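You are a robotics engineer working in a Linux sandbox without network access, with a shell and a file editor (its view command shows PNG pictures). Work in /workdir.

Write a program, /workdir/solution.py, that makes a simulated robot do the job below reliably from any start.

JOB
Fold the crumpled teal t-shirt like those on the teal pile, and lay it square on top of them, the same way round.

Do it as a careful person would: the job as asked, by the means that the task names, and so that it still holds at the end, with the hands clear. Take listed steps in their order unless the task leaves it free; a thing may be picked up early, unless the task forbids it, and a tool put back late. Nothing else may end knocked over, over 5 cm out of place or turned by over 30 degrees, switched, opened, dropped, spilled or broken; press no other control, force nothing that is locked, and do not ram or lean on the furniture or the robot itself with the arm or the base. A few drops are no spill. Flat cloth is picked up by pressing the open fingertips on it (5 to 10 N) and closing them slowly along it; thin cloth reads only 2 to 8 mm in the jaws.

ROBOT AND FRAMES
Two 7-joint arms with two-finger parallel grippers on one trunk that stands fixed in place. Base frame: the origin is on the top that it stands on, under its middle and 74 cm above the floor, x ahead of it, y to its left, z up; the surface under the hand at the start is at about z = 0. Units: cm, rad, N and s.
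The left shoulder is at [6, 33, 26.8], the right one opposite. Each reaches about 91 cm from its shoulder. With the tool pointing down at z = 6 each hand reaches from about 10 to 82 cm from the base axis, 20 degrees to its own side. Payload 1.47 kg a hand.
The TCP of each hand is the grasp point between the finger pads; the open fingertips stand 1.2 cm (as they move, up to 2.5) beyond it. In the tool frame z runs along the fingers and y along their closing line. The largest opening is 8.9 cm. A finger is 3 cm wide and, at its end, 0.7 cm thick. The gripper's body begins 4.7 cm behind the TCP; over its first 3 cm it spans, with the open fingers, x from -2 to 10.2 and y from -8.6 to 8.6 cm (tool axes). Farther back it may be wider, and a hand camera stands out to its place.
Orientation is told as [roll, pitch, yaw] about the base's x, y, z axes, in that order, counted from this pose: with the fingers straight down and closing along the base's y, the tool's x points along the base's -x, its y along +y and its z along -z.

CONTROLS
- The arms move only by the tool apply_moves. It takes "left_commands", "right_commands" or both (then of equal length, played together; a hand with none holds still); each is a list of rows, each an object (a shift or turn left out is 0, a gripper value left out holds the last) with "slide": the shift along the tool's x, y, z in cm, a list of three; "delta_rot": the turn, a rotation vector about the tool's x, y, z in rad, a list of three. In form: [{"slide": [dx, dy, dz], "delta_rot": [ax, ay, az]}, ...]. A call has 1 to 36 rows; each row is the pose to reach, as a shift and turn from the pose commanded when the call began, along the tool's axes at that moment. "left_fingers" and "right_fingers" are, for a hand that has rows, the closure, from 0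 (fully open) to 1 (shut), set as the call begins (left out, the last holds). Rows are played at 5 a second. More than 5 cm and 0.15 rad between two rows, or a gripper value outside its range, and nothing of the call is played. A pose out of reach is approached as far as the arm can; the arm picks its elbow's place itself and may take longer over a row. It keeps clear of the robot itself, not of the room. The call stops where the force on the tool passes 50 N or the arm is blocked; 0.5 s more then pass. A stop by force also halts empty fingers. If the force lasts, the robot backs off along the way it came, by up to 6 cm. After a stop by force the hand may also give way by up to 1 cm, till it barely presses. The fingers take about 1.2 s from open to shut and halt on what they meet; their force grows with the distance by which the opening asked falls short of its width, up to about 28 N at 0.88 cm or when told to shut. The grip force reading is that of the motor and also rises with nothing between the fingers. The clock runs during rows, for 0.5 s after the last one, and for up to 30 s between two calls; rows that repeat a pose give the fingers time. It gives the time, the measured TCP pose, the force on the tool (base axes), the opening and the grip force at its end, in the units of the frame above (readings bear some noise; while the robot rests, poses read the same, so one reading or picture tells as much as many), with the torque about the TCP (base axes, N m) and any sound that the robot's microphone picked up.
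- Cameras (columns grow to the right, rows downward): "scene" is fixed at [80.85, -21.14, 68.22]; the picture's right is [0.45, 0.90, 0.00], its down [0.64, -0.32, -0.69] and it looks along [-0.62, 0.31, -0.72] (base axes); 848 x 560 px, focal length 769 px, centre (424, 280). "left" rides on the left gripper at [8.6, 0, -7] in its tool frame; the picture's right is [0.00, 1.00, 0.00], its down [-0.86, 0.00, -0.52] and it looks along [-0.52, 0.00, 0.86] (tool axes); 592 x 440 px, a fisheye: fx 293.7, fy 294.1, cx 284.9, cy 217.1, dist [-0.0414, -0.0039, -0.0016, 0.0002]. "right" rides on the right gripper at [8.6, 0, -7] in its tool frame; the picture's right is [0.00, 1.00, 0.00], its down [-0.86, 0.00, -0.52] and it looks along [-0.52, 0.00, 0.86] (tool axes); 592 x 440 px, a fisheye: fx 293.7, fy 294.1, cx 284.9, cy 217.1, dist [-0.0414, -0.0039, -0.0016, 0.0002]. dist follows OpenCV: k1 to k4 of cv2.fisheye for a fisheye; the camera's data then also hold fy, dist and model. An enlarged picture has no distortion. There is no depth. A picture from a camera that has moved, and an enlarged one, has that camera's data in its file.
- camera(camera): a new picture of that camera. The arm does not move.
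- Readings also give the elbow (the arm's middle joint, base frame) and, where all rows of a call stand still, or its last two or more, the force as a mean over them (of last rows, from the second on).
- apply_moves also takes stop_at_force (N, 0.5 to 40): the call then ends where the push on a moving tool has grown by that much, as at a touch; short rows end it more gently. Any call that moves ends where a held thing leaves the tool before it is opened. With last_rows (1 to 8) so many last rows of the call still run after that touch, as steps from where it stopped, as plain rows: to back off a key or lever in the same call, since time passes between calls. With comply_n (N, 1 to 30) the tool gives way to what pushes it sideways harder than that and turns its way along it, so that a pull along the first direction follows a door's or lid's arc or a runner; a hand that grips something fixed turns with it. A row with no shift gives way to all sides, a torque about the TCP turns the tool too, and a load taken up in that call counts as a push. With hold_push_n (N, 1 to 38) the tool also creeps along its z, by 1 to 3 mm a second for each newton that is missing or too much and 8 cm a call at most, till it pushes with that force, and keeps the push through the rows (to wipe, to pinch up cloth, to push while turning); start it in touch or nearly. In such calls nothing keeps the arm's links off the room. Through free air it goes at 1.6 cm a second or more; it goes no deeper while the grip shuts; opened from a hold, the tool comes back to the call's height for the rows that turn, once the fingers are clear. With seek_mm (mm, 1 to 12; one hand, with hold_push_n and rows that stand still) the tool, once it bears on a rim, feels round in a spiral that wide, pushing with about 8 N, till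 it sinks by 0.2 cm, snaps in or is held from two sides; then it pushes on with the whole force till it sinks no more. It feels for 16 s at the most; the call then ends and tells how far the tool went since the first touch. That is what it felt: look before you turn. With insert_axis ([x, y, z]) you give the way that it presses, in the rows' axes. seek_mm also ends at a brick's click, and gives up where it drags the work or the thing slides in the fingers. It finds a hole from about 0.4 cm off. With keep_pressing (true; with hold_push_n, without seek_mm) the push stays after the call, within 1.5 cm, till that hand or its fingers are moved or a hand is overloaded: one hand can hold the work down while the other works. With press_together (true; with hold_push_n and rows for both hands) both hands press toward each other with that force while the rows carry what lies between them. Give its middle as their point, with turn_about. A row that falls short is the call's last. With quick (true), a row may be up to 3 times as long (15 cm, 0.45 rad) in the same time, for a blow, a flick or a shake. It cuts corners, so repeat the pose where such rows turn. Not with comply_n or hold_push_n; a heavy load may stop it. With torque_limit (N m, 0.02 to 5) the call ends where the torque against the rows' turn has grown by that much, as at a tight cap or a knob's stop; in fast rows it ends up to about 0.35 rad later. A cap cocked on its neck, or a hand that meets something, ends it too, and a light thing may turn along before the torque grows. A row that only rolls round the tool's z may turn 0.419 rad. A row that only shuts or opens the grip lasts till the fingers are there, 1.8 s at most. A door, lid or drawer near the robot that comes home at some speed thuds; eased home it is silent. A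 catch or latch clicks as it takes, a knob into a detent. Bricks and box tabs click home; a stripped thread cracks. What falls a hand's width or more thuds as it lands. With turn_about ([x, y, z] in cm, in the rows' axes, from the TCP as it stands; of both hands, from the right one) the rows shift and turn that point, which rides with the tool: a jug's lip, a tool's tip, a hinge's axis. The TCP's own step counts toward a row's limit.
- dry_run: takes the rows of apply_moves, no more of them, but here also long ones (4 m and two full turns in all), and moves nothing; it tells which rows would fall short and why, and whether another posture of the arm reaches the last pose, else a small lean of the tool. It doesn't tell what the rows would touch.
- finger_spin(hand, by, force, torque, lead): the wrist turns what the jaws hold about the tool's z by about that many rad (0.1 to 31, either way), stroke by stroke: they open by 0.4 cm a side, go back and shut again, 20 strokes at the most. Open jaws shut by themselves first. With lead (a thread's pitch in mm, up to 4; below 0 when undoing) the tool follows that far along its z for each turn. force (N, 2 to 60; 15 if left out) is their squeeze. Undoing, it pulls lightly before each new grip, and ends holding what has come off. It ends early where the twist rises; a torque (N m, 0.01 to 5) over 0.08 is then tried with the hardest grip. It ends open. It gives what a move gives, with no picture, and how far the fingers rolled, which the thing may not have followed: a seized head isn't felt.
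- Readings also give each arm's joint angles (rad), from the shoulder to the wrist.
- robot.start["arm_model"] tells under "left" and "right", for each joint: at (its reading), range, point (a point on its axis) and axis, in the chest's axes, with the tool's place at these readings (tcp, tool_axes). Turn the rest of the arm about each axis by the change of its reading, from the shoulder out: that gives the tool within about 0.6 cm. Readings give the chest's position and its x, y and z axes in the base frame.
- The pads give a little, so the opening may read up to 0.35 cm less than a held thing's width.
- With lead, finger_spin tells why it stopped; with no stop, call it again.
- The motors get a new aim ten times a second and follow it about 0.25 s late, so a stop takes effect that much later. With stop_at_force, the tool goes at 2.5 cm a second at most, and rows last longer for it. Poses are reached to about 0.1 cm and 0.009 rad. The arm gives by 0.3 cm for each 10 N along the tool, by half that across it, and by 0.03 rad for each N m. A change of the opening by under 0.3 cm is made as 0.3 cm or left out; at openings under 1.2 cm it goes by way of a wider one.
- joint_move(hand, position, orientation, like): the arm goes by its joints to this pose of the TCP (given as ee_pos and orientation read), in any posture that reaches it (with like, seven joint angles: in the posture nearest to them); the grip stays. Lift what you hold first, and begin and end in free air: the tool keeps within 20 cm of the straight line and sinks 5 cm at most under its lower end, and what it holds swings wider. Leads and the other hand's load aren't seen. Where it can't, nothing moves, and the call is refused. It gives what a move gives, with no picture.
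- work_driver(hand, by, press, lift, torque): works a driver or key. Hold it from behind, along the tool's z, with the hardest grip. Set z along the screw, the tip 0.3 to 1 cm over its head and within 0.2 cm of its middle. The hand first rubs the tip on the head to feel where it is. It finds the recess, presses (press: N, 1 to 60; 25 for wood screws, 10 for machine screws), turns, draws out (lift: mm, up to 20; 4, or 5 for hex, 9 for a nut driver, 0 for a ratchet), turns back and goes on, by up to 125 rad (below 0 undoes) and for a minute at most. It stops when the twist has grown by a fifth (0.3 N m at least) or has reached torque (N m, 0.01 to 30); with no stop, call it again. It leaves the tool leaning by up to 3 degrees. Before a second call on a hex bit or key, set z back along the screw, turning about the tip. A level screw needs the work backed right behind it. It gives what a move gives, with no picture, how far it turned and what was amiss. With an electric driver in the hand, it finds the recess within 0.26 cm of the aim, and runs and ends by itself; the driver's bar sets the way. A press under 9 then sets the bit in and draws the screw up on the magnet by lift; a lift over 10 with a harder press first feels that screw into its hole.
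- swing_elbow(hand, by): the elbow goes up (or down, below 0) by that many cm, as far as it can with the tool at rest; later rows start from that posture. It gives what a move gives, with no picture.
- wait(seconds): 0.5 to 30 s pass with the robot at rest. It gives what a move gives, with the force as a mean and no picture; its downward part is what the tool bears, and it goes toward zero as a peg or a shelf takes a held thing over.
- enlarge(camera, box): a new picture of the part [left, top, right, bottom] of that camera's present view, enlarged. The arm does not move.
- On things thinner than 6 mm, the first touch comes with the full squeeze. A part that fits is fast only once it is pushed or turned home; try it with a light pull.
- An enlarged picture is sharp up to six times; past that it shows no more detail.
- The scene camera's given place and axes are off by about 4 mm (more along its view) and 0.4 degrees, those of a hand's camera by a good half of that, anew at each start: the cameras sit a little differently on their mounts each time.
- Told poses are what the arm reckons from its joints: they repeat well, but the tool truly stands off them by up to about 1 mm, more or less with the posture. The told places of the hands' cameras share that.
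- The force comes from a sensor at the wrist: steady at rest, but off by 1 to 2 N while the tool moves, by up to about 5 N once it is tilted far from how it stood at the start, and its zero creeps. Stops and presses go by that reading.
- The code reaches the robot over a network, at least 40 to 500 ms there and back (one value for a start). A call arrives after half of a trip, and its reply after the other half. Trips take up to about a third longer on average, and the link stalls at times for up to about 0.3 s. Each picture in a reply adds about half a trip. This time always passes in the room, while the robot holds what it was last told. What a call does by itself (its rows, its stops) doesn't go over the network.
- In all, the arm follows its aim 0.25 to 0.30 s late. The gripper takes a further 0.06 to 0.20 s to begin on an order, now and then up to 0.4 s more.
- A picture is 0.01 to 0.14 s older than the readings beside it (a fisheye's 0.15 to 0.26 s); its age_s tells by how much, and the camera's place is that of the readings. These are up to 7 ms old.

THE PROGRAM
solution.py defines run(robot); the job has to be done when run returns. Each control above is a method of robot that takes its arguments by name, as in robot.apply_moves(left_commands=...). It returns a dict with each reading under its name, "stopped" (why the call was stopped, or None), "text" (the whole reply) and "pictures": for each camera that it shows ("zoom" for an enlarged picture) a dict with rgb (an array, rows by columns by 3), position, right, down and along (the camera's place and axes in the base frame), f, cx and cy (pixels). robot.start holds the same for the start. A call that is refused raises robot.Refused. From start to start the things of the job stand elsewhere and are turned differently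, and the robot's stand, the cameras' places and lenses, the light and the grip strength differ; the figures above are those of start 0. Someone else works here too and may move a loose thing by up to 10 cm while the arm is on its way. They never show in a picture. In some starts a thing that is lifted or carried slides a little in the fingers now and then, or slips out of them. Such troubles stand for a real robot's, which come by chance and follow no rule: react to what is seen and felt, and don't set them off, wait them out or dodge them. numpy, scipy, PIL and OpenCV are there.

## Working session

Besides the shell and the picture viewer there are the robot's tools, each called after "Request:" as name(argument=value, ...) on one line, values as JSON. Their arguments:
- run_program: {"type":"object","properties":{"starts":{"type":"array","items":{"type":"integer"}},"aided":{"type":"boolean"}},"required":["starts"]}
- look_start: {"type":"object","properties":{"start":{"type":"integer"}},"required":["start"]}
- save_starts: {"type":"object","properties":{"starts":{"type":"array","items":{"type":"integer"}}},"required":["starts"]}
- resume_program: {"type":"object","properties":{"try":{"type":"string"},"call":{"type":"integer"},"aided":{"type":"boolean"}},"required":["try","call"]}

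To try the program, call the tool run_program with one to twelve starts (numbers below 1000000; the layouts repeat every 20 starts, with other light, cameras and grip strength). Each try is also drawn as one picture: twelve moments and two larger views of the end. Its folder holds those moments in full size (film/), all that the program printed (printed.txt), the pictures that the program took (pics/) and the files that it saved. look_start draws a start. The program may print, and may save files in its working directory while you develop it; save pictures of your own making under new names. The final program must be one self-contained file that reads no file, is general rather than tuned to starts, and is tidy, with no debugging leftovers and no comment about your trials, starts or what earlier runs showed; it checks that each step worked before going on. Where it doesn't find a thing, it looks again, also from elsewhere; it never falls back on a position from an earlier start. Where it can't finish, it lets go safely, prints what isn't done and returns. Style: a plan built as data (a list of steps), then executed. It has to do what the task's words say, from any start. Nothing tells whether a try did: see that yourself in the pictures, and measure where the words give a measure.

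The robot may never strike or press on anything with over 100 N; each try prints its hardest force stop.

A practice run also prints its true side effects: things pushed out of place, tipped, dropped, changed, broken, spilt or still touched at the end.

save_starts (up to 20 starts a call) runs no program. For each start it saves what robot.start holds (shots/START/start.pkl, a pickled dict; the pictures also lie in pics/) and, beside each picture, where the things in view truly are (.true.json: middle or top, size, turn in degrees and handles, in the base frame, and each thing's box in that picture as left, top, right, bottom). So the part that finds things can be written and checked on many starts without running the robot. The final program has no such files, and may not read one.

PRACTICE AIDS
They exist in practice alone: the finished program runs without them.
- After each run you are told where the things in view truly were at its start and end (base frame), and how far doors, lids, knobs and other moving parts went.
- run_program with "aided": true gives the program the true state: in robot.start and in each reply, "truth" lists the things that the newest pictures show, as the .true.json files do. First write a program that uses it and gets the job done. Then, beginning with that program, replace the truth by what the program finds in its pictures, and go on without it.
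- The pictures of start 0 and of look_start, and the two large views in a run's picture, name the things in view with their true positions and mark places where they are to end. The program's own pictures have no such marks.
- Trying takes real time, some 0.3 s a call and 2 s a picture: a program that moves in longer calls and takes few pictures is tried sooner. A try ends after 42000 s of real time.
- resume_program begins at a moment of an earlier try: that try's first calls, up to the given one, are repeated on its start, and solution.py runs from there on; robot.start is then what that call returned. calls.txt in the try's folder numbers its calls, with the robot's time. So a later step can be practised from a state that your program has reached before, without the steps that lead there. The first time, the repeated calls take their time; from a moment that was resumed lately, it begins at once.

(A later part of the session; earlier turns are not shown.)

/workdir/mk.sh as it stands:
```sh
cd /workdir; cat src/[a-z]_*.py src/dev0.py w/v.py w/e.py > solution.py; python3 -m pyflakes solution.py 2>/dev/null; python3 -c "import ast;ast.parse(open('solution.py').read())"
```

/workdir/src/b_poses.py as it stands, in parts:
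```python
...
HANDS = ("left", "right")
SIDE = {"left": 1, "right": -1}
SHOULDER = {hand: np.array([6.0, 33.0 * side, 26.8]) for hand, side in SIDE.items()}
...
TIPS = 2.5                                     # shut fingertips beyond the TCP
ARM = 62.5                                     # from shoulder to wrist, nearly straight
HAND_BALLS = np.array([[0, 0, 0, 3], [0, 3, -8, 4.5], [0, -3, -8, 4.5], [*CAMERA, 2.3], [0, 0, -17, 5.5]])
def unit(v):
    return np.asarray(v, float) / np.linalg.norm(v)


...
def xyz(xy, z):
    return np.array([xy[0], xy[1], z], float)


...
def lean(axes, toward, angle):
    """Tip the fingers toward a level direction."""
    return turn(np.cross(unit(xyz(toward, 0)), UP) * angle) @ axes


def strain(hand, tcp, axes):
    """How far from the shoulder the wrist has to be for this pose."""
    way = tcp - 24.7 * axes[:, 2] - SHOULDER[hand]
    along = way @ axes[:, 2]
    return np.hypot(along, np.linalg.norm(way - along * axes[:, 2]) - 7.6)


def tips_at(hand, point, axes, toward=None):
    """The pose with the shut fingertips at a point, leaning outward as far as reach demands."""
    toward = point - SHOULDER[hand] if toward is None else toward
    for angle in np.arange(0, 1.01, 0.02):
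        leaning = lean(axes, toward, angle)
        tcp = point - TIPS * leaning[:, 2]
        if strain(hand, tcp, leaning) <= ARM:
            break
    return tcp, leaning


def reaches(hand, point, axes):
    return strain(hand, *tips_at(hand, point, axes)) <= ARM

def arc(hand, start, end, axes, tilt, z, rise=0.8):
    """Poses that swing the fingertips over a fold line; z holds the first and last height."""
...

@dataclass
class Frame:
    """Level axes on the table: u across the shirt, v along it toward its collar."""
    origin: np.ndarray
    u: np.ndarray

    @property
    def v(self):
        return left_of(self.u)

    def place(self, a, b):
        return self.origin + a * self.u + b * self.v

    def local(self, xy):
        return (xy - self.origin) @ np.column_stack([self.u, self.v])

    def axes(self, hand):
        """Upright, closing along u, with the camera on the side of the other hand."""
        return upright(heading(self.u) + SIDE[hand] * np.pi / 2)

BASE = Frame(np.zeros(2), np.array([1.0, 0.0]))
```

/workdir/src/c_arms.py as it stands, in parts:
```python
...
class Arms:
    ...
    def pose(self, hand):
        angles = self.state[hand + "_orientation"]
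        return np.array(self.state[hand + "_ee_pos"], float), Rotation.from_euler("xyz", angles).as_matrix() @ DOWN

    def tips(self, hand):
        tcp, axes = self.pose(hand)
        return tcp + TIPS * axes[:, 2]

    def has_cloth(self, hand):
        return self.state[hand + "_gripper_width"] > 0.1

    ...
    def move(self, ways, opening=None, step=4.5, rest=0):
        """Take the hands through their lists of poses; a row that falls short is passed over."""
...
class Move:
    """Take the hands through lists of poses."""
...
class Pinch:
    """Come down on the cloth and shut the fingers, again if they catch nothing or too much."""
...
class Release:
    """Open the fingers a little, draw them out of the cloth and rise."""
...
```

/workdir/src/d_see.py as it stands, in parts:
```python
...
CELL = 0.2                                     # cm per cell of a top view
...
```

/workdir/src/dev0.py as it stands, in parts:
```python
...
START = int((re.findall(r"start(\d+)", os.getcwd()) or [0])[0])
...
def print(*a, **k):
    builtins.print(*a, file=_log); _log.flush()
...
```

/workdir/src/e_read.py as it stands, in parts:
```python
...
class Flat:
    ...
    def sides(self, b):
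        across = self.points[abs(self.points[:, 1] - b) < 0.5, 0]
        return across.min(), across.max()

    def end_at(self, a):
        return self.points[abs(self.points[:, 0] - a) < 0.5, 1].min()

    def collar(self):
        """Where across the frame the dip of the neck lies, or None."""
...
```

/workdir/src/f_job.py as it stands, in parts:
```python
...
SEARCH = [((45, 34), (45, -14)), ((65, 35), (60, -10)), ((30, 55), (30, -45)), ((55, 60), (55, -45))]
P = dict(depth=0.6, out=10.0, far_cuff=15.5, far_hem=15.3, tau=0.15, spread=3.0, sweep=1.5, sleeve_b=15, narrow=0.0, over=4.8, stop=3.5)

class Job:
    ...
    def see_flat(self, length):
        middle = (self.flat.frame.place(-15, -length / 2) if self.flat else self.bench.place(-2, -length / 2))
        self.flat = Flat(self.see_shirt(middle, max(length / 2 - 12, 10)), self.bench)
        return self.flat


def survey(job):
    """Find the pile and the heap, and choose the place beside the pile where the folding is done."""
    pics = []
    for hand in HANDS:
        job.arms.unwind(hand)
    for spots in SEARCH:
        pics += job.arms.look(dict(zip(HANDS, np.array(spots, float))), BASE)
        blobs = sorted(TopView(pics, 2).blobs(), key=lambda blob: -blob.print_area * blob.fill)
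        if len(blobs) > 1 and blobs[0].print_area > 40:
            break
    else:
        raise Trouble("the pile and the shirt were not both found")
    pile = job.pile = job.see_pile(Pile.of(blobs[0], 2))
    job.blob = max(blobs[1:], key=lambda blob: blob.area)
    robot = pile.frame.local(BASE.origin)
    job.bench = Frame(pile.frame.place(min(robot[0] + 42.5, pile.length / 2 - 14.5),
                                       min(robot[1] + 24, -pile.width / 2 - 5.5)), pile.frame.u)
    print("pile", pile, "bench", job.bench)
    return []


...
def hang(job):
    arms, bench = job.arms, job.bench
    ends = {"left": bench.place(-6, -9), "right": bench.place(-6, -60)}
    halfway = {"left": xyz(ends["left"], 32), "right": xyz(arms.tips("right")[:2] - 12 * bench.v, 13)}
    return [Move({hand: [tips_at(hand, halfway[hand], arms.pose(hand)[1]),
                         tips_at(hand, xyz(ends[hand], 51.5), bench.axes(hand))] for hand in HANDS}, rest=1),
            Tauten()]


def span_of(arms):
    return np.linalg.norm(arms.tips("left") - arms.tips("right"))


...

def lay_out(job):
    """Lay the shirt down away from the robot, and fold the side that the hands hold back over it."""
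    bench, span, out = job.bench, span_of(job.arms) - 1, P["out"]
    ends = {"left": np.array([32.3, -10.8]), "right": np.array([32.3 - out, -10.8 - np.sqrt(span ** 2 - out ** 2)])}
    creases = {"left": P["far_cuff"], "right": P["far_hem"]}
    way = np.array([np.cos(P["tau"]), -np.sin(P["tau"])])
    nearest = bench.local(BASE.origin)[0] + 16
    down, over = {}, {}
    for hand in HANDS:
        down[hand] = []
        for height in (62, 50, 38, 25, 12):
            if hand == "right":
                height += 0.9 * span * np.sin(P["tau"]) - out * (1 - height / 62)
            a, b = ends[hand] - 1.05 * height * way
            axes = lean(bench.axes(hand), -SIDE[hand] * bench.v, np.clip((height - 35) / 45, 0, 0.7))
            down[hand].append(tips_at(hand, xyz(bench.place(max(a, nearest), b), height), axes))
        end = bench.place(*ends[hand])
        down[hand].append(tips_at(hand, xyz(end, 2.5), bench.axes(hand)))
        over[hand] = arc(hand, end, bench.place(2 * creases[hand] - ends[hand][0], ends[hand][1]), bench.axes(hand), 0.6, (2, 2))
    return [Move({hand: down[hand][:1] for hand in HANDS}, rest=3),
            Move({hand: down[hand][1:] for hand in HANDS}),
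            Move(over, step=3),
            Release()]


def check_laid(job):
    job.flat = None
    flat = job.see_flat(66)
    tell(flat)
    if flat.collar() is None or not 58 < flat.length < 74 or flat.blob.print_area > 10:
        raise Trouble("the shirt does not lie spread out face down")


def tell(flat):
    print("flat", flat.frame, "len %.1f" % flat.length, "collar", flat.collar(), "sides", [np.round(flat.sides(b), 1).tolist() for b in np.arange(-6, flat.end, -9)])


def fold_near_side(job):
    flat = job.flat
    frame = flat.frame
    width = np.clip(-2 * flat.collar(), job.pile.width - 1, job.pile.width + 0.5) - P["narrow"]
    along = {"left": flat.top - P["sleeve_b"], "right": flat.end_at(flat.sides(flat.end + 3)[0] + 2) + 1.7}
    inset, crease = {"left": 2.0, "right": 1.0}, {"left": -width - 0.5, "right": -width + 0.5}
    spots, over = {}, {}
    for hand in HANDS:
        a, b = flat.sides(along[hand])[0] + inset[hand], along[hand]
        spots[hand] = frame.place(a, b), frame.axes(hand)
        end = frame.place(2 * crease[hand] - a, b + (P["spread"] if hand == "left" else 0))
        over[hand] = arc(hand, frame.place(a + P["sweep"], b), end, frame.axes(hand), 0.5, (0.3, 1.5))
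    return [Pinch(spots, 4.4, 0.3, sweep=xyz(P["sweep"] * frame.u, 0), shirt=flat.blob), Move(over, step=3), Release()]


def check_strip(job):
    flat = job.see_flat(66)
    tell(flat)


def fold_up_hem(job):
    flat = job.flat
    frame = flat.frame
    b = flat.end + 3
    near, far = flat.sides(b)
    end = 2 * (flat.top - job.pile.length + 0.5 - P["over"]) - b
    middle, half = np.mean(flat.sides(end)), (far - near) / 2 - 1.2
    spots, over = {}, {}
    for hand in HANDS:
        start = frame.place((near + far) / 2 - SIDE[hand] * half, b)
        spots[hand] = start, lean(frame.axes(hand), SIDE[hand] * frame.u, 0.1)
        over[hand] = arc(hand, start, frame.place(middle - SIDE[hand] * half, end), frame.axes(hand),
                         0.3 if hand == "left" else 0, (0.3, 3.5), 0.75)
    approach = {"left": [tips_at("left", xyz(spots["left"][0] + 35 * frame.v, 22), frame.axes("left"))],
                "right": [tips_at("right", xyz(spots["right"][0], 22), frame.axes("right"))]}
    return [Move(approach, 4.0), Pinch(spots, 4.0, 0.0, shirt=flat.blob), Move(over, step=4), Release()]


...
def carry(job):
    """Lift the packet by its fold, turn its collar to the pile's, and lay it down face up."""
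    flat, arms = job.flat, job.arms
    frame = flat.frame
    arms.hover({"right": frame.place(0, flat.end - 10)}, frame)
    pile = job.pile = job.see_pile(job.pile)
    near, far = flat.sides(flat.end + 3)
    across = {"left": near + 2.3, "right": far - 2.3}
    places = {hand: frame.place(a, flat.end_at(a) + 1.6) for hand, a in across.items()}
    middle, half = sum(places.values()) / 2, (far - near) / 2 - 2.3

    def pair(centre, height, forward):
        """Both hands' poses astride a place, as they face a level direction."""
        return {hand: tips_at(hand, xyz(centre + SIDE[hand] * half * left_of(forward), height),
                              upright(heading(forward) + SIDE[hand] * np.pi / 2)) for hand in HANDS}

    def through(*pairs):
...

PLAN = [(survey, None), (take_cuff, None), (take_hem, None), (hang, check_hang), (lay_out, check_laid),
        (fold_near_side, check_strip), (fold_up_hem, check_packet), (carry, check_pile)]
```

View /workdir/w/o.jpg

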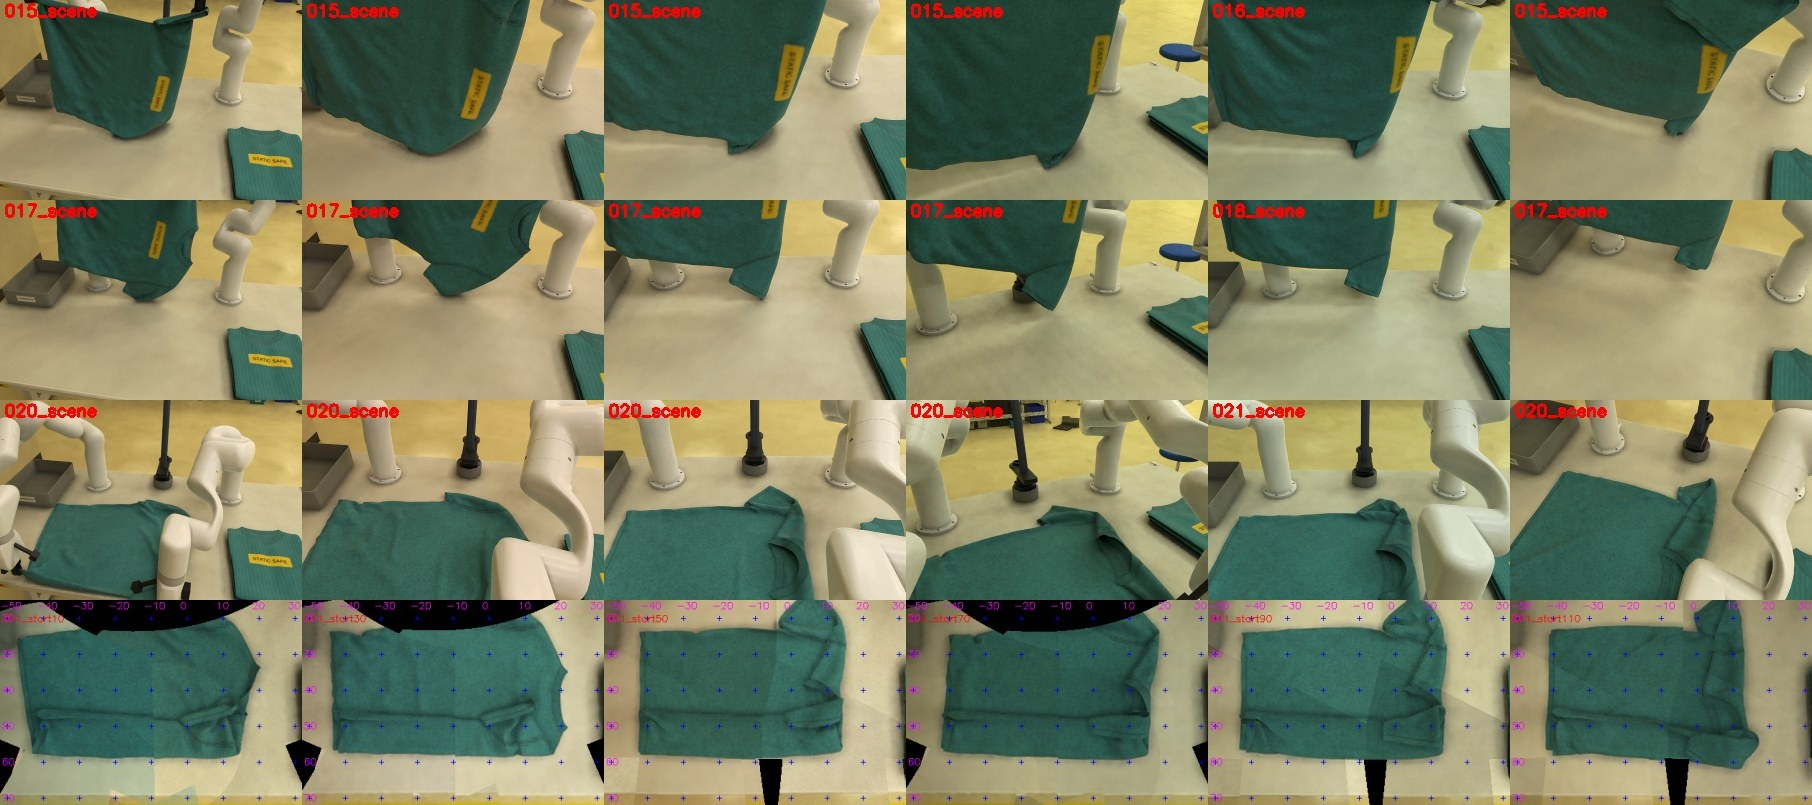

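```bash
cd /workdir; for s in 34 38 44 35 41; do echo "--- $s"; sed -n '/== fold_near/,$p' runs/019_start$s/log.txt | sed -E 's/F[-0-9.,]+ //g; s/right hand out of reach, approached as far as the arm can//' | cut -c1-260 | awk 'NR<=4 || /TROUBLE/' ; done; echo; sed -n '/== lay_out/,$p' runs/019_start43/log.txt | sed -E 's/out of reach, approached as far as the arm can//' | cut -c1-250
```

```text
--- 34
== fold_near_side
#47 t=70 apply 23.8,10.6,10.9 o-0.00,0.04,1.57 w4.36 g0 j-0.2,0.7,-0.6 | 26.6,-36.4,11.4 o-0.00,0.04,-1.58 w4.46 g0 j-0.7,1.2,-1.2 : row 8 (row 8: the arm would meet the robot's body; short by 0.5 cm and 0.0 rad)
#48 t=72 apply 21.6,9.7,7.6 o0.00,0.00,1.57 w4.36 g0 j-0.1,0.6,-0.5 | 25.0,-36.5,8.6 o0.00,0.01,-1.58 w4.46 g0 j-0.4,0.9,-1.5 : row 1 (row 1: the arm would meet the robot's body; short by 1.1 cm and 0.017 rad)
#51 t=74 apply 21.6,9.7,5.2 o-0.00,-0.00,1.57 w4.36 g0 j-0.1,0.5,-0.5 | 25.0,-36.5,8.5 o0.00,0.01,-1.58 w4.46 g0 j-0.4,0.9,-1.5 : row 1 (row 1: the arm would meet the robot's body; short by 2.9 cm and 0.0 rad)
TROUBLE a pose is out of reach
--- 38
== fold_near_side
#47 t=74 apply 23.1,9.2,10.9 o-0.01,0.03,1.58 w4.4 g0 j-0.2,0.7,-0.4 | 25.1,-38.6,12.4 o0.00,0.05,-1.57 w4.45 g0 j-0.7,1.3,-1.3 : row 8 (row 8: the arm would meet the robot's body; short by 1.7 cm and 0.017 rad)
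#48 t=75 apply 22.0,8.7,9.3 o0.00,0.02,1.58 w4.4 g0 j-0.2,0.7,-0.4 | 24.2,-38.7,10.9 o-0.00,0.03,-1.57 w4.45 g0 j-0.5,1.1,-1.5 : row 1 (row 1: the arm would meet the robot's body; short by 1.0 cm and 0.017 rad)
#49 t=76 apply 20.7,8.1,7.7 o0.00,-0.00,1.58 w4.4 g0 j-0.2,0.6,-0.4 | 24.2,-38.7,10.9 o-0.00,0.03,-1.57 w4.45 g0 j-0.5,1.1,-1.5 : row 1 (row 1: the arm would meet the robot's body; short by 3.8 cm and 0.035 rad)
TROUBLE a pose is out of reach
--- 44
== fold_near_side
#48 t=65 apply 23.5,9.0,11.0 o0.00,0.04,1.59 w4.4 g0 j-0.2,0.7,-0.4 | 26.2,-38.1,11.6 o0.00,0.05,-1.55 w4.35 g0 j-0.8,1.3,-1.2 : row 8 (row 8: the arm would meet the robot's body; short by 0.7 cm and 0.0 rad)
#49 t=66 apply 21.2,8.1,7.6 o-0.00,-0.00,1.59 w4.4 g0 j-0.2,0.6,-0.4 | 25.1,-38.2,9.7 o-0.00,0.03,-1.56 w4.35 g0 j-0.5,1.0,-1.5 : row 1 (row 1: the arm would meet the robot's body; short by 2.3 cm and 0.017 rad)
#52 t=68 apply 21.2,7.9,6.0 o-0.00,-0.00,1.59 w4.4 g0 j-0.2,0.5,-0.4 | 25.1,-38.2,9.6 o-0.00,0.02,-1.55 w4.35 g0 j-0.5,1.0,-1.5 : row 1 (row 1: the arm would meet the robot's body; short by 2.4 cm and 0.017 rad)
TROUBLE a pose is out of reach
--- 35
== fold_near_side
#48 t=65 apply 17.6,8.7,7.7 o0.00,0.00,1.61 w4.36 g0 j-0.1,0.6,-0.3 | 41.3,-33.6,7.6 o-0.01,0.00,-1.54 w4.4 g0 j-0.0,0.6,-1.6
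#51 t=66 apply 17.6,8.8,2.7 o0.00,-0.00,1.60 w4.36 g0 j-0.1,0.4,-0.3 | 41.4,-33.7,2.7 o-0.00,-0.00,-1.54 w4.4 g0 j0.0,0.4,-1.6
#52 t=68 apply 19.1,8.9,2.8 o-0.01,0.00,1.60 w0.4 g9 j-0.1,0.4,-0.4 | 43.0,-33.5,2.8 o0.01,-0.00,-1.54 w0.36 g12 j0.0,0.4,-1.6
TROUBLE a move was stopped: stopped in row 2 (right hand): the arm was blocked (forearm on something outside); the commanded pose is now the measured one
--- 41
== fold_near_side
#46 t=65 apply 23.7,2.8,15.8 o0.01,0.08,1.59 w4.4 g0 j-0.1,0.8,-0.4 | 28.0,-41.7,15.9 o-0.01,0.07,-1.55 w4.36 g0 j-1.1,2.0,-0.9 : row 9 (row 9: the arm would meet the robot's body; short by 2.9 cm and 0.035 rad) the right forearm leant on something, up to 41 N
TROUBLE a move was stopped: stopped in row 9 (right hand): the arm was blocked (forearm on something outside); the commanded pose is now the measured one

== lay_out
#37 t=42 apply 16.0,24.4,64.0 o-0.01,0.59,1.56 F0.6,-1.6,-1.3 w0.24 g25 j0.4,2.1,-0.9 | 16.0,-30.6,71.1 o0.00,0.70,-1.56 F0.8,1.0,-0.8 w0.29 g25 j0.7,2.5,-0.9
#38 t=47 apply 74.7,13.3,5.2 o-0.06,0.03,1.57 F-0.2,-0.6,0.4 w0.24 g25 j0.2,1.1,-1.4 | 64.8,-40.0,5.1 o0.00,0.00,-1.57 F0.3,0.3,0.1 w0.29 g25 j0.3,0.9,-1.9
#39 t=53 apply 39.7,13.1,3.9 o-0.60,-0.01,1.57 F0.2,-1.1,-1.1 w0.24 g25 j-1.9,0.3,0.8 | 49.4,-39.7,4.0 o0.60,-0.01,-1.57 F-0.4,1.5,-0.5 w0.29 g25 j0.2,-0.5,-2.0
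#40 t=54 apply 39.7,13.1,3.9 o-0.61,-0.01,1.57 F0.1,-0.7,-1.1 w3.12 g0 j-1.9,0.3,0.8 | 49.4,-39.7,4.0 o0.60,-0.01,-1.57 F-0.5,1.4,-0.5 w3.08 g0 j0.2,-0.5,-2.0
#41 t=56 apply 37.5,13.1,15.1 o-0.60,-0.01,1.57 F0.4,-0.5,-1.3 w3.12 g0 j-1.1,0.5,0.0 | 47.0,-39.8,15.3 o0.60,0.00,-1.58 F-0.3,1.8,-0.6 w3.08 g0 j-1.8,-0.5,-0.1
#43 t=58 apply 37.5,13.0,15.2 o-0.61,-0.01,1.57 F0.5,-0.7,-1.3 w3.12 g0 j-1.1,0.5,0.0 | 47.1,-39.7,25.0 o0.60,0.00,-1.57 F-0.3,1.7,-0.8 w3.08 g0 j-2.0,-0.9,0.3
#44 t=62 joint 37.5,13.0,15.2 o-0.61,-0.01,1.57 F0.6,-0.8,-1.5 w3.12 g0 j-1.1,0.5,0.0 | 47.0,-39.8,32.0 o0.00,0.00,-1.57 F0.1,0.0,-0.1 w3.08 g0 j-0.1,1.4,-1.7
#45 t=64 apply 40.6,17.7,38.0 o0.01,0.35,1.57 F0.3,-0.6,-0.3 w8.88 g0 j-0.1,1.4,-1.0 | 40.5,-35.7,38.0 o0.00,0.35,-1.58 F0.4,0.2,-0.1 w8.88 g0 j0.2,1.6,-1.7
flat Frame(origin=array([56.13, 23.4 ]), u=array([1.  , 0.03])) len 62.8 collar -13.631098561399488 sides [[-34.1, -0.3], [-39.2, 0.2], [-41.3, 0.1], [-37.0, 0.0], [-36.5, -0.1], [-34.8, -0.2], [-25.1, -0.2]]
   TRUTH  [[50.3, -40.7, 0.8], [26.3, -29.0, 3.3], [17.0, 0.9, 0.1], [40.5, 14.1, 3.1]] neck [42.0, 22.4, 0.2] open 0.65 top 4.5 pile ([47.0, 45.0, 2.9], 91.0)
== fold_near_side
#48 t=67 apply 19.6,7.9,7.6 o0.00,-0.01,1.60 F0.1,0.1,0.1 w4.44 g0 j-0.2,0.6,-0.3 | 29.9,-35.5,7.7 o-0.00,0.01,-1.54 F0.0,0.0,0.2 w4.39 g0 j-0.2,0.7,-1.6
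#51 t=68 apply 19.7,7.8,2.7 o0.00,0.01,1.61 F0.2,0.2,1.1 w4.44 g0 j-0.1,0.4,-0.4 | 30.0,-35.7,2.6 o-0.00,-0.00,-1.54 F-0.1,0.1,0.6 w4.39 g0 j-0.2,0.4,-1.6
#52 t=70 apply 21.1,8.0,2.8 o-0.01,-0.00,1.60 F0.1,-0.3,2.6 w0.53 g8 j-0.1,0.4,-0.4 | 31.6,-35.5,2.7 o0.00,-0.00,-1.54 F0.0,0.1,0.2 w0.32 g3 j-0.2,0.4,-1.6
#53 t=71 apply 21.1,8.0,2.8 o-0.01,-0.00,1.60 F0.4,-0.2,3.1 w0.43 g25 j-0.1,0.4,-0.4 | 31.6,-35.5,2.7 o0.00,-0.00,-1.54 F0.1,0.1,0.2 w0.32 g3 j-0.2,0.4,-1.6
#54 t=75 apply 39.2,11.7,3.5 o0.50,0.09,1.62 F-0.9,0.3,1.3 w0.43 g25 j0.6,1.2,-1.6 | 33.6,-35.5,3.7 o-0.50,0.00,-1.54 F0.8,-0.8,0.8 w0.32 g3 j-0.0,1.0,-1.7
#55 t=76 apply 39.2,11.8,3.5 o0.50,0.09,1.62 F-1.1,0.4,2.4 w3.12 g0 j0.6,1.2,-1.6 | 33.6,-35.5,3.7 o-0.50,0.00,-1.54 F0.7,-0.9,0.8 w3.12 g0 j-0.0,1.0,-1.7
#56 t=78 apply 41.0,12.2,15.1 o0.50,0.09,1.62 F-0.9,0.3,1.0 w3.12 g0 j0.4,1.4,-1.4 | 35.6,-35.4,15.1 o-0.50,0.00,-1.54 F0.7,-0.8,0.5 w3.12 g0 j-0.0,1.4,-1.6
#58 t=80 apply 42.3,16.6,37.9 o0.00,0.35,1.57 F0.4,-0.7,-0.7 w8.88 g0 j0.0,1.3,-1.1 | 42.2,-36.7,38.1 o0.00,0.35,-1.57 F0.3,0.0,-0.1 w8.88 g0 j0.2,1.6,-1.8
flat Frame(origin=array([56.22, 23.6 ]), u=array([1.  , 0.03])) len 63.2 collar -13.623692835727828 sides [[-27.0, -0.4], [-26.9, 0.2], [-26.5, 0.1], [-28.4, 0.3], [-32.6, 0.0], [-33.9, -0.0], [-25.9, -0.3]]
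   TRUTH  [[50.2, -40.7, 0.8], [29.9, -28.1, 2.6], [34.3, 9.9, 2.8], [40.3, 13.8, 2.4]] neck [42.2, 22.6, 0.2] open 0.53 top 4.7 pile ([47.0, 45.0, 2.9], 91.0)
== fold_up_hem
#61 t=82 apply 31.7,-1.8,24.5 o-0.00,0.00,1.59 F0.0,-0.2,-0.2 w3.96 g0 j-0.0,1.1,-0.6 | 56.4,-36.0,24.4 o-0.00,-0.00,-1.54 F-0.1,-0.1,-0.1 w4.04 g0 j0.0,1.2,-1.7
#62 t=85 apply 32.7,-36.2,7.9 o-0.10,0.16,1.60 F0.5,-0.7,-0.3 w3.96 g0 j0.1,1.0,-0.3 | 56.6,-36.0,7.6 o-0.10,-0.00,-1.54 F0.0,-0.2,0.1 w4.04 g0 j0.1,0.9,-1.7
#65 t=86 apply 32.5,-36.3,2.9 o-0.10,0.16,1.60 F0.7,-0.8,1.4 w3.96 g0 j0.1,0.9,-0.3 | 56.7,-36.0,2.8 o-0.10,-0.00,-1.54 F0.7,-0.5,2.1 w4.04 g0 j0.1,0.8,-1.7
#66 t=88 apply 32.6,-36.2,2.8 o-0.10,0.16,1.60 F0.3,-0.6,0.1 w0.2 g24 j0.1,0.9,-0.3 | 56.8,-36.0,3.0 o-0.10,0.00,-1.54 F-0.8,-0.5,8.8 w0.55 g25 j0.1,0.8,-1.7
#67 t=92 apply 31.8,5.4,5.9 o0.00,0.29,1.60 F0.2,-0.7,-0.1 w0.2 g25 j0.7,0.3,-1.3 | 55.1,5.3,5.7 o-0.00,0.01,-1.54 F0.1,-0.2,0.3 w0.53 g25 j0.0,0.9,-0.9
#68 t=94 apply 31.8,5.4,5.9 o0.00,0.29,1.60 F0.4,-0.9,-0.2 w3.12 g0 j0.7,0.3,-1.3 | 55.1,5.3,5.7 o-0.00,0.01,-1.54 F0.2,0.1,-0.1 w3.12 g0 j0.0,0.9,-0.9
#69 t=96 apply 31.8,6.6,17.7 o-0.00,0.30,1.60 F0.3,-0.7,-0.4 w3.12 g0 j0.2,0.7,-0.9 | 55.1,5.3,17.7 o-0.00,0.01,-1.54 F-0.1,0.1,0.0 w3.12 g0 j-0.0,1.2,-0.9
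#71 t=98 apply 41.8,21.2,38.0 o0.00,0.34,1.57 F0.3,-0.8,-0.1 w8.83 g0 j0.1,1.4,-1.2 | 41.6,-10.0,38.0 o0.00,0.35,-1.57 F0.3,0.2,-0.2 w8.83 g0 j0.3,1.3,-1.2
flat Frame(origin=array([55.65, 23.4 ]), u=array([1.  , 0.08])) len 35.9 collar -12.83878795388863 sides [[-26.6, -0.1], [-29.0, 0.4], [-31.2, -0.1], [-31.6, -0.1]]
   TRUTH  [[51.5, -0.7, 3.6], [31.0, 4.2, 2.9], [34.3, 9.9, 2.6], [40.3, 13.7, 2.4]] neck [42.2, 22.6, 0.2] open 0.3 top 5.7 pile ([47.0, 45.0, 2.9], 91.0)
== carry
#74 t=100 apply 41.8,21.2,38.0 o0.00,0.34,1.57 F0.5,-0.8,-0.2 w8.83 g0 j0.1,1.4,-1.2 | 59.4,-26.6,38.0 o0.00,0.35,-1.50 F0.2,0.1,-0.1 w8.83 g0 j0.4,1.6,-1.7
#75 t=103 apply 42.4,54.7,37.9 o0.00,0.35,1.57 F0.7,-0.7,-0.3 w8.83 g0 j-0.1,1.7,-1.9 | 59.4,-26.4,38.0 o0.00,0.35,-1.50 F0.1,0.2,-0.1 w8.83 g0 j0.4,1.6,-1.7
#77 t=104 apply 52.5,54.6,38.1 o0.00,0.35,1.57 F0.5,-0.6,-0.3 w8.83 g0 j-0.3,1.8,-1.7 | 59.4,-26.5,38.0 o0.00,0.35,-1.50 F0.0,0.3,0.0 w8.83 g0 j0.4,1.6,-1.7
#79 t=108 apply 26.8,3.3,26.2 o-0.01,-0.00,2.45 F0.4,0.0,0.4 w5.44 g0 j0.1,1.2,0.2 | 55.7,-8.6,26.5 o0.00,-0.00,0.07 F0.1,-0.1,0.0 w5.52 g0 j0.0,1.3,-2.8
#80 t=111 apply 27.9,-12.3,8.1 o-0.25,0.00,-3.06 F-0.3,0.5,0.8 w5.44 g0 j-0.2,1.1,1.4 | 55.8,-9.2,8.0 o0.25,0.00,0.08 F0.2,0.1,0.0 w5.52 g0 j0.3,0.7,-3.1
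#83 t=112 apply 27.9,-12.2,3.0 o-0.25,0.00,-3.07 F0.1,0.3,0.7 w5.44 g0 j-0.2,1.0,1.4 | 55.8,-9.1,3.1 o0.25,0.00,0.08 F0.0,0.1,0.7 w5.52 g0 j0.3,0.6,-3.1
#84 t=114 apply 27.9,-12.2,3.1 o-0.25,0.00,-3.06 F-0.3,0.8,1.7 w0.65 g15 j-0.2,1.0,1.4 | 55.9,-9.0,3.4 o0.26,-0.01,0.07 F0.1,1.4,5.8 w0.89 g25 j0.3,0.6,-3.1
#85 t=116 apply 27.9,-12.2,3.1 o-0.25,0.00,-3.06 F-0.2,0.8,1.9 w0.65 g14 j-0.2,1.0,1.4 | 55.9,-9.0,3.4 o0.26,-0.01,0.07 F0.2,1.3,6.0 w0.89 g25 j0.3,0.6,-3.1
#86 t=123 apply 27.1,59.1,43.3 o-0.00,0.00,1.57 F0.0,-0.2,0.0 w0.53 g25 j-0.8,2.2,-1.5 | 27.1,30.3,42.8 o0.12,0.35,-1.55 F0.2,0.5,-1.1 w0.76 g23 j-0.1,1.4,-0.3
#87 t=128 apply 61.2,58.9,10.0 o0.00,0.00,1.57 F0.2,0.1,0.1 w0.53 g25 j-1.4,1.6,-1.4 | 60.3,29.7,9.7 o0.45,0.47,-1.47 F-0.4,1.4,-0.6 w0.76 g21 j-0.2,0.4,-0.6
#88 t=130 apply 61.2,58.9,10.0 o0.00,0.00,1.57 F0.1,0.1,0.3 w3.08 g0 j-1.4,1.6,-1.4 | 60.3,29.7,9.5 o0.45,0.47,-1.47 F0.1,1.3,-0.2 w3.04 g0 j-0.2,0.4,-0.6
#89 t=133 apply 61.2,59.0,21.9 o0.00,0.00,1.57 F0.1,-0.3,0.4 w3.12 g0 j-1.2,1.7,-1.4 | 58.7,27.9,20.6 o0.45,0.47,-1.47 F-0.1,1.4,-0.2 w3.04 g0 j-0.1,0.5,-0.6
#91 t=136 apply 61.2,59.0,21.9 o0.00,0.00,1.57 F0.4,0.1,0.4 w3.12 g0 j-1.2,1.7,-1.4 | 44.5,-4.0,32.1 o0.00,0.00,-1.57 F0.1,-0.1,-0.2 w3.04 g0 j-0.0,1.4,-0.9
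#92 t=139 apply 42.4,54.7,38.1 o0.00,0.35,1.57 F0.7,-0.9,-0.1 w8.88 g0 j-0.7,2.0,-1.3 | 44.5,-4.0,32.1 o0.00,0.00,-1.57 F0.0,-0.1,-0.3 w3.04 g0 j-0.0,1.4,-0.9
#94 t=141 apply 52.2,54.7,38.0 o0.00,0.35,1.57 F0.6,-0.9,-0.5 w8.88 g0 j-0.8,2.0,-1.4 | 44.5,-4.0,32.1 o0.00,0.00,-1.57 F0.1,-0.1,-0.2 w3.04 g0 j-0.0,1.4,-0.9
end Pile(frame=Frame(origin=array([45.41, 44.56]), u=array([1.  , 0.03])), length=38.53379368395134, width=34.35991922589416, top=5.8)
   TRUTH  [[40.0, 31.4, 5.1], [46.3, 60.2, 0.2], [33.5, 60.6, 2.4], [39.1, 42.9, 4.0]] neck [29.5, 34.7, 0.2] open 0.37 top 9.5 pile ([47.0, 45.0, 2.9], 91.0)
```

```bash
cd /workdir; python3 - <<'EOF'
p='src/b_poses.py'; s=open(p).read()
s=s.replace('''        if strain(hand, tcp, leaning) <= ARM:
            break
    return tcp, leaning
''','''        if strain(hand, tcp, leaning) <= ARM:
            break
    while tcp[2] < 22 and np.linalg.norm((tcp - WRIST * leaning[:, 2] - SHOULDER[hand])[:2]) < 25 and leaning[2, 2] < -0.8:
        leaning = lean(leaning, SHOULDER[hand] - point, 0.02)
        tcp = point - TIPS * leaning[:, 2]
    return tcp, leaning
''').replace("tcp - 24.7 * axes[:, 2]","tcp - WRIST * axes[:, 2]").replace("ARM = 62.5 ","WRIST = 24.7                                   # behind the TCP\nARM = 62.5 ")
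s=s.replace("leaning outward as far as reach demands","leaning as far as the arm's reach demands")
open(p,'w').write(s)

p='src/c_arms.py'; s=open(p).read()
s=s.replace('"_gripper_width"] > 0.1','"_gripper_width"] > 0.05')
a=s.index("@dataclass\nclass Tauten"); b=s.index("@dataclass\nclass Release")
s=s[:a]+'''@dataclass
class Tauten:
    """Draw the hands apart till the pull of the cloth between them has grown by so much."""
    pull: float
    shares: tuple = (1, 1)                     # cm a step, for the left and the right hand
    most: int = 8

    def do(self, arms):
        line = unit(xyz(arms.pose("left")[0] - arms.pose("right")[0], 0))
        pulls = []
        for _ in range(self.most):
            pulls.append(np.subtract(arms.state["right_ft_force"], arms.state["left_ft_force"]) @ line / 2)
            if pulls[-1] - min(pulls) > self.pull:
                return
            arms.move({hand: [(arms.pose(hand)[0] + SIDE[hand] * share * line, arms.pose(hand)[1])]
                       for hand, share in zip(HANDS, self.shares)})


'''+s[b:]
open(p,'w').write(s)

p='src/e_read.py'; s=open(p).read()
s=s.replace('''    def end_at(self, a):
        return self.points[abs(self.points[:, 0] - a) < 0.5, 1].min()
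''','''    def ends(self, a):
        along = self.points[abs(self.points[:, 0] - a) < 0.5, 1]
        return along.min(), along.max()

    def sleeve(self):
        """A place near the cuff of the sleeve on the near side."""
        side = np.median([self.sides(b)[0] for b in np.arange(self.end + 18, self.end + 28)])
        out = self.points[(self.points[:, 0] < side - 1.5) & (self.points[:, 1] > self.end + 30)]
        if len(out) * CELL ** 2 < 8:
            return np.array([self.sides(self.top - 18)[0] + 1.5, self.top - 18])
        far = np.linalg.norm(out - [-14, self.top], axis=1)
        return out[far > far.max() - 5.5].mean(0)
''')
open(p,'w').write(s)

p='src/f_job.py'; s=open(p).read()
s=s.replace('P = dict(depth=0.6, out=10.0, far_cuff=15.5, far_hem=15.3, tau=0.15, spread=3.0,','P = dict(depth=0.7, out=8.0, far_cuff=15.5, far_hem=15.5, tau=0.3, tau2=0.05, drag=1.05, spread=3.0,')
s=s.replace("min(robot[0] + 42.5, pile.length / 2 - 14.5)","min(robot[0] + 43.5, pile.length / 2 - 12)")
s=s.replace("            Tauten()]","            Tauten(0.55)]")
a=s.index("def lay_out"); b=s.index("def check_laid")
s=s[:a]+'''def descent(bench, ends, heights, skew):
    """Ways that roll the hanging shirt out on the table till the hands are at their ends.

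    With a skew, the collar's end comes down first and hangs in under its hand.
    """
    way = np.array([np.cos(skew), -np.sin(skew)])
    lag = (ends["right"] - ends["left"]) @ way
    nearest = bench.local(BASE.origin)[0] + 16
    ways = {}
    for hand in HANDS:
        ways[hand] = []
        for height in heights:
            height += lag * min(1, height / 25) * (hand == "right")
            a, b = ends[hand] - P["drag"] * height * way
            axes = lean(bench.axes(hand), -SIDE[hand] * bench.v, np.clip((height - 35) / 45, 0, 0.7))
            ways[hand].append(tips_at(hand, xyz(bench.place(max(a, nearest), b), height), axes))
    return ways


def lay_out(job):
    """Lay the shirt down away from the robot, and fold the side that the hands hold back over it."""
    bench, span, out = job.bench, span_of(job.arms) - 1, P["out"]
    ends = {"left": np.array([32.3, -10.8]), "right": np.array([32.3 - out, -10.8 - np.sqrt(span ** 2 - out ** 2)])}
    creases = {"left": P["far_cuff"], "right": P["far_hem"]}
    down, over = descent(bench, ends, (60, 50, 38, 25, 12, 2.5), P["tau"]), {}
    for hand, (a, b) in ends.items():
        over[hand] = arc(hand, bench.place(a, b), bench.place(2 * creases[hand] - a, b), bench.axes(hand), 0.35, (2, 2))
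    return [Move({hand: down[hand][:1] for hand in HANDS}, rest=3),
            Move({hand: down[hand][1:] for hand in HANDS}),
            Move(over, step=3),
            Release()]


def take_far_side(job):
    """Pinch both ends of the folded side and hang the shirt by it, so that curls fall out."""
    flat, bench = job.flat, job.bench
    frame = flat.frame
    hem, shoulder = flat.ends(-2)
    places = {"left": frame.place(-1.2, shoulder - 2), "right": frame.place(-1.2, hem + 2)}
    spots = {hand: (place, lean(frame.axes(hand), -frame.u, 0.15)) for hand, place in places.items()}
    job.shoulder = shoulder - 2 - flat.top
    span = np.linalg.norm(places["left"] - places["right"]) - 1.5
    ends = {"left": np.array([13, job.shoulder]), "right": np.array([13, job.shoulder - span])}
    return [Pinch(spots, 4.0, 0.0, shirt=flat.blob), Move(descent(bench, ends, (10, 30, 50), P["tau2"]), rest=2), Tauten(0.55, (0.5, 0.5))]


def lay_again(job):
    bench, span = job.bench, span_of(job.arms) - 0.5
    ends = {"left": np.array([13, job.shoulder]), "right": np.array([13, job.shoulder - span])}
    down = descent(bench, ends, (48, 38, 25, 12), P["tau2"])
    for hand in HANDS:
        down[hand].append(tips_at(hand, xyz(bench.place(*ends[hand]), 1.5), lean(bench.axes(hand), -bench.u, 0.5)))
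    return [Move(down), Release()]


def check_folded_side(job):
    job.flat = None
    tell(job.see_flat(66))


'''+s[b:]
a=s.index("def fold_near_side"); b=s.index("def check_strip")
s=s[:a]+'''def raise_near_side(job):
    """Pinch the near cuff and hem corner, and stand that side up taut over its crease."""
    flat = job.flat
    frame = flat.frame
    width = np.clip(-2 * flat.collar(), job.pile.width - 1, job.pile.width + 0.5) - P["narrow"]
    corner = flat.sides(flat.end + 4)[0]
    places = {"left": flat.sleeve(), "right": np.array([corner + 1, flat.ends(corner + 2)[0] + 2])}
    print("sleeve", places, "width", width)
    flap = {"left": min(15, np.linalg.norm(places["left"] - [-22, flat.top - 5]) - 2), "right": -width - places["right"][0]}
    job.crease, job.flap = -width + 1, flap
    along = {"left": flat.top - 18, "right": places["right"][1]}
    spots = {hand: (frame.place(*place), lean(frame.axes(hand), frame.u, 0.1)) for hand, place in places.items()}
    up = {hand: [tips_at(hand, xyz(frame.place(*(places[hand] * 0.7 + 0.3 * np.array([-width, along[hand]]))), 0.5 * flap[hand]), frame.axes(hand)),
                 tips_at(hand, xyz(frame.place(-width, along[hand]), 0.8 * flap[hand] + 1), frame.axes(hand))] for hand in HANDS}
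    return [Pinch(spots, 4.4, 0.1, shirt=flat.blob), Move(up, step=3), Tauten(0.5, (1.5, 0), 10)]


def fold_near_side(job):
    frame, over = job.flat.frame, {}
    for hand in HANDS:
        b = frame.local(job.arms.tips(hand)[:2])[1]
        over[hand] = arc(hand, frame.place(job.crease - job.flap[hand] - 1, b), frame.place(job.crease + job.flap[hand], b), frame.axes(hand), 0.5, (1.5, 1.5))[4:]
    return [Move(over, step=3), Release()]


'''+s[b:]
s=s.replace("flat.end_at(a)","flat.ends(a)[0]").replace('0.3 if hand == "left" else 0','0.2 if hand == "left" else 0')
s=s.replace('''(lay_out, check_laid),
        (fold_near_side''','''(lay_out, check_folded_side),
        (take_far_side, None), (lay_again, check_laid), (raise_near_side, None), (fold_near_side''')
open(p,'w').write(s)
EOF
cat > w/v.py <<'EOF'
def vary():
    P["tau"] = [0.22, 0.33][START % 2]
    P["tau2"] = [0.0, 0.08][START // 2 % 2]
    del PLAN[9:]
    print("P", P)
EOF
sh mk.sh
```

```text
(no output)
```

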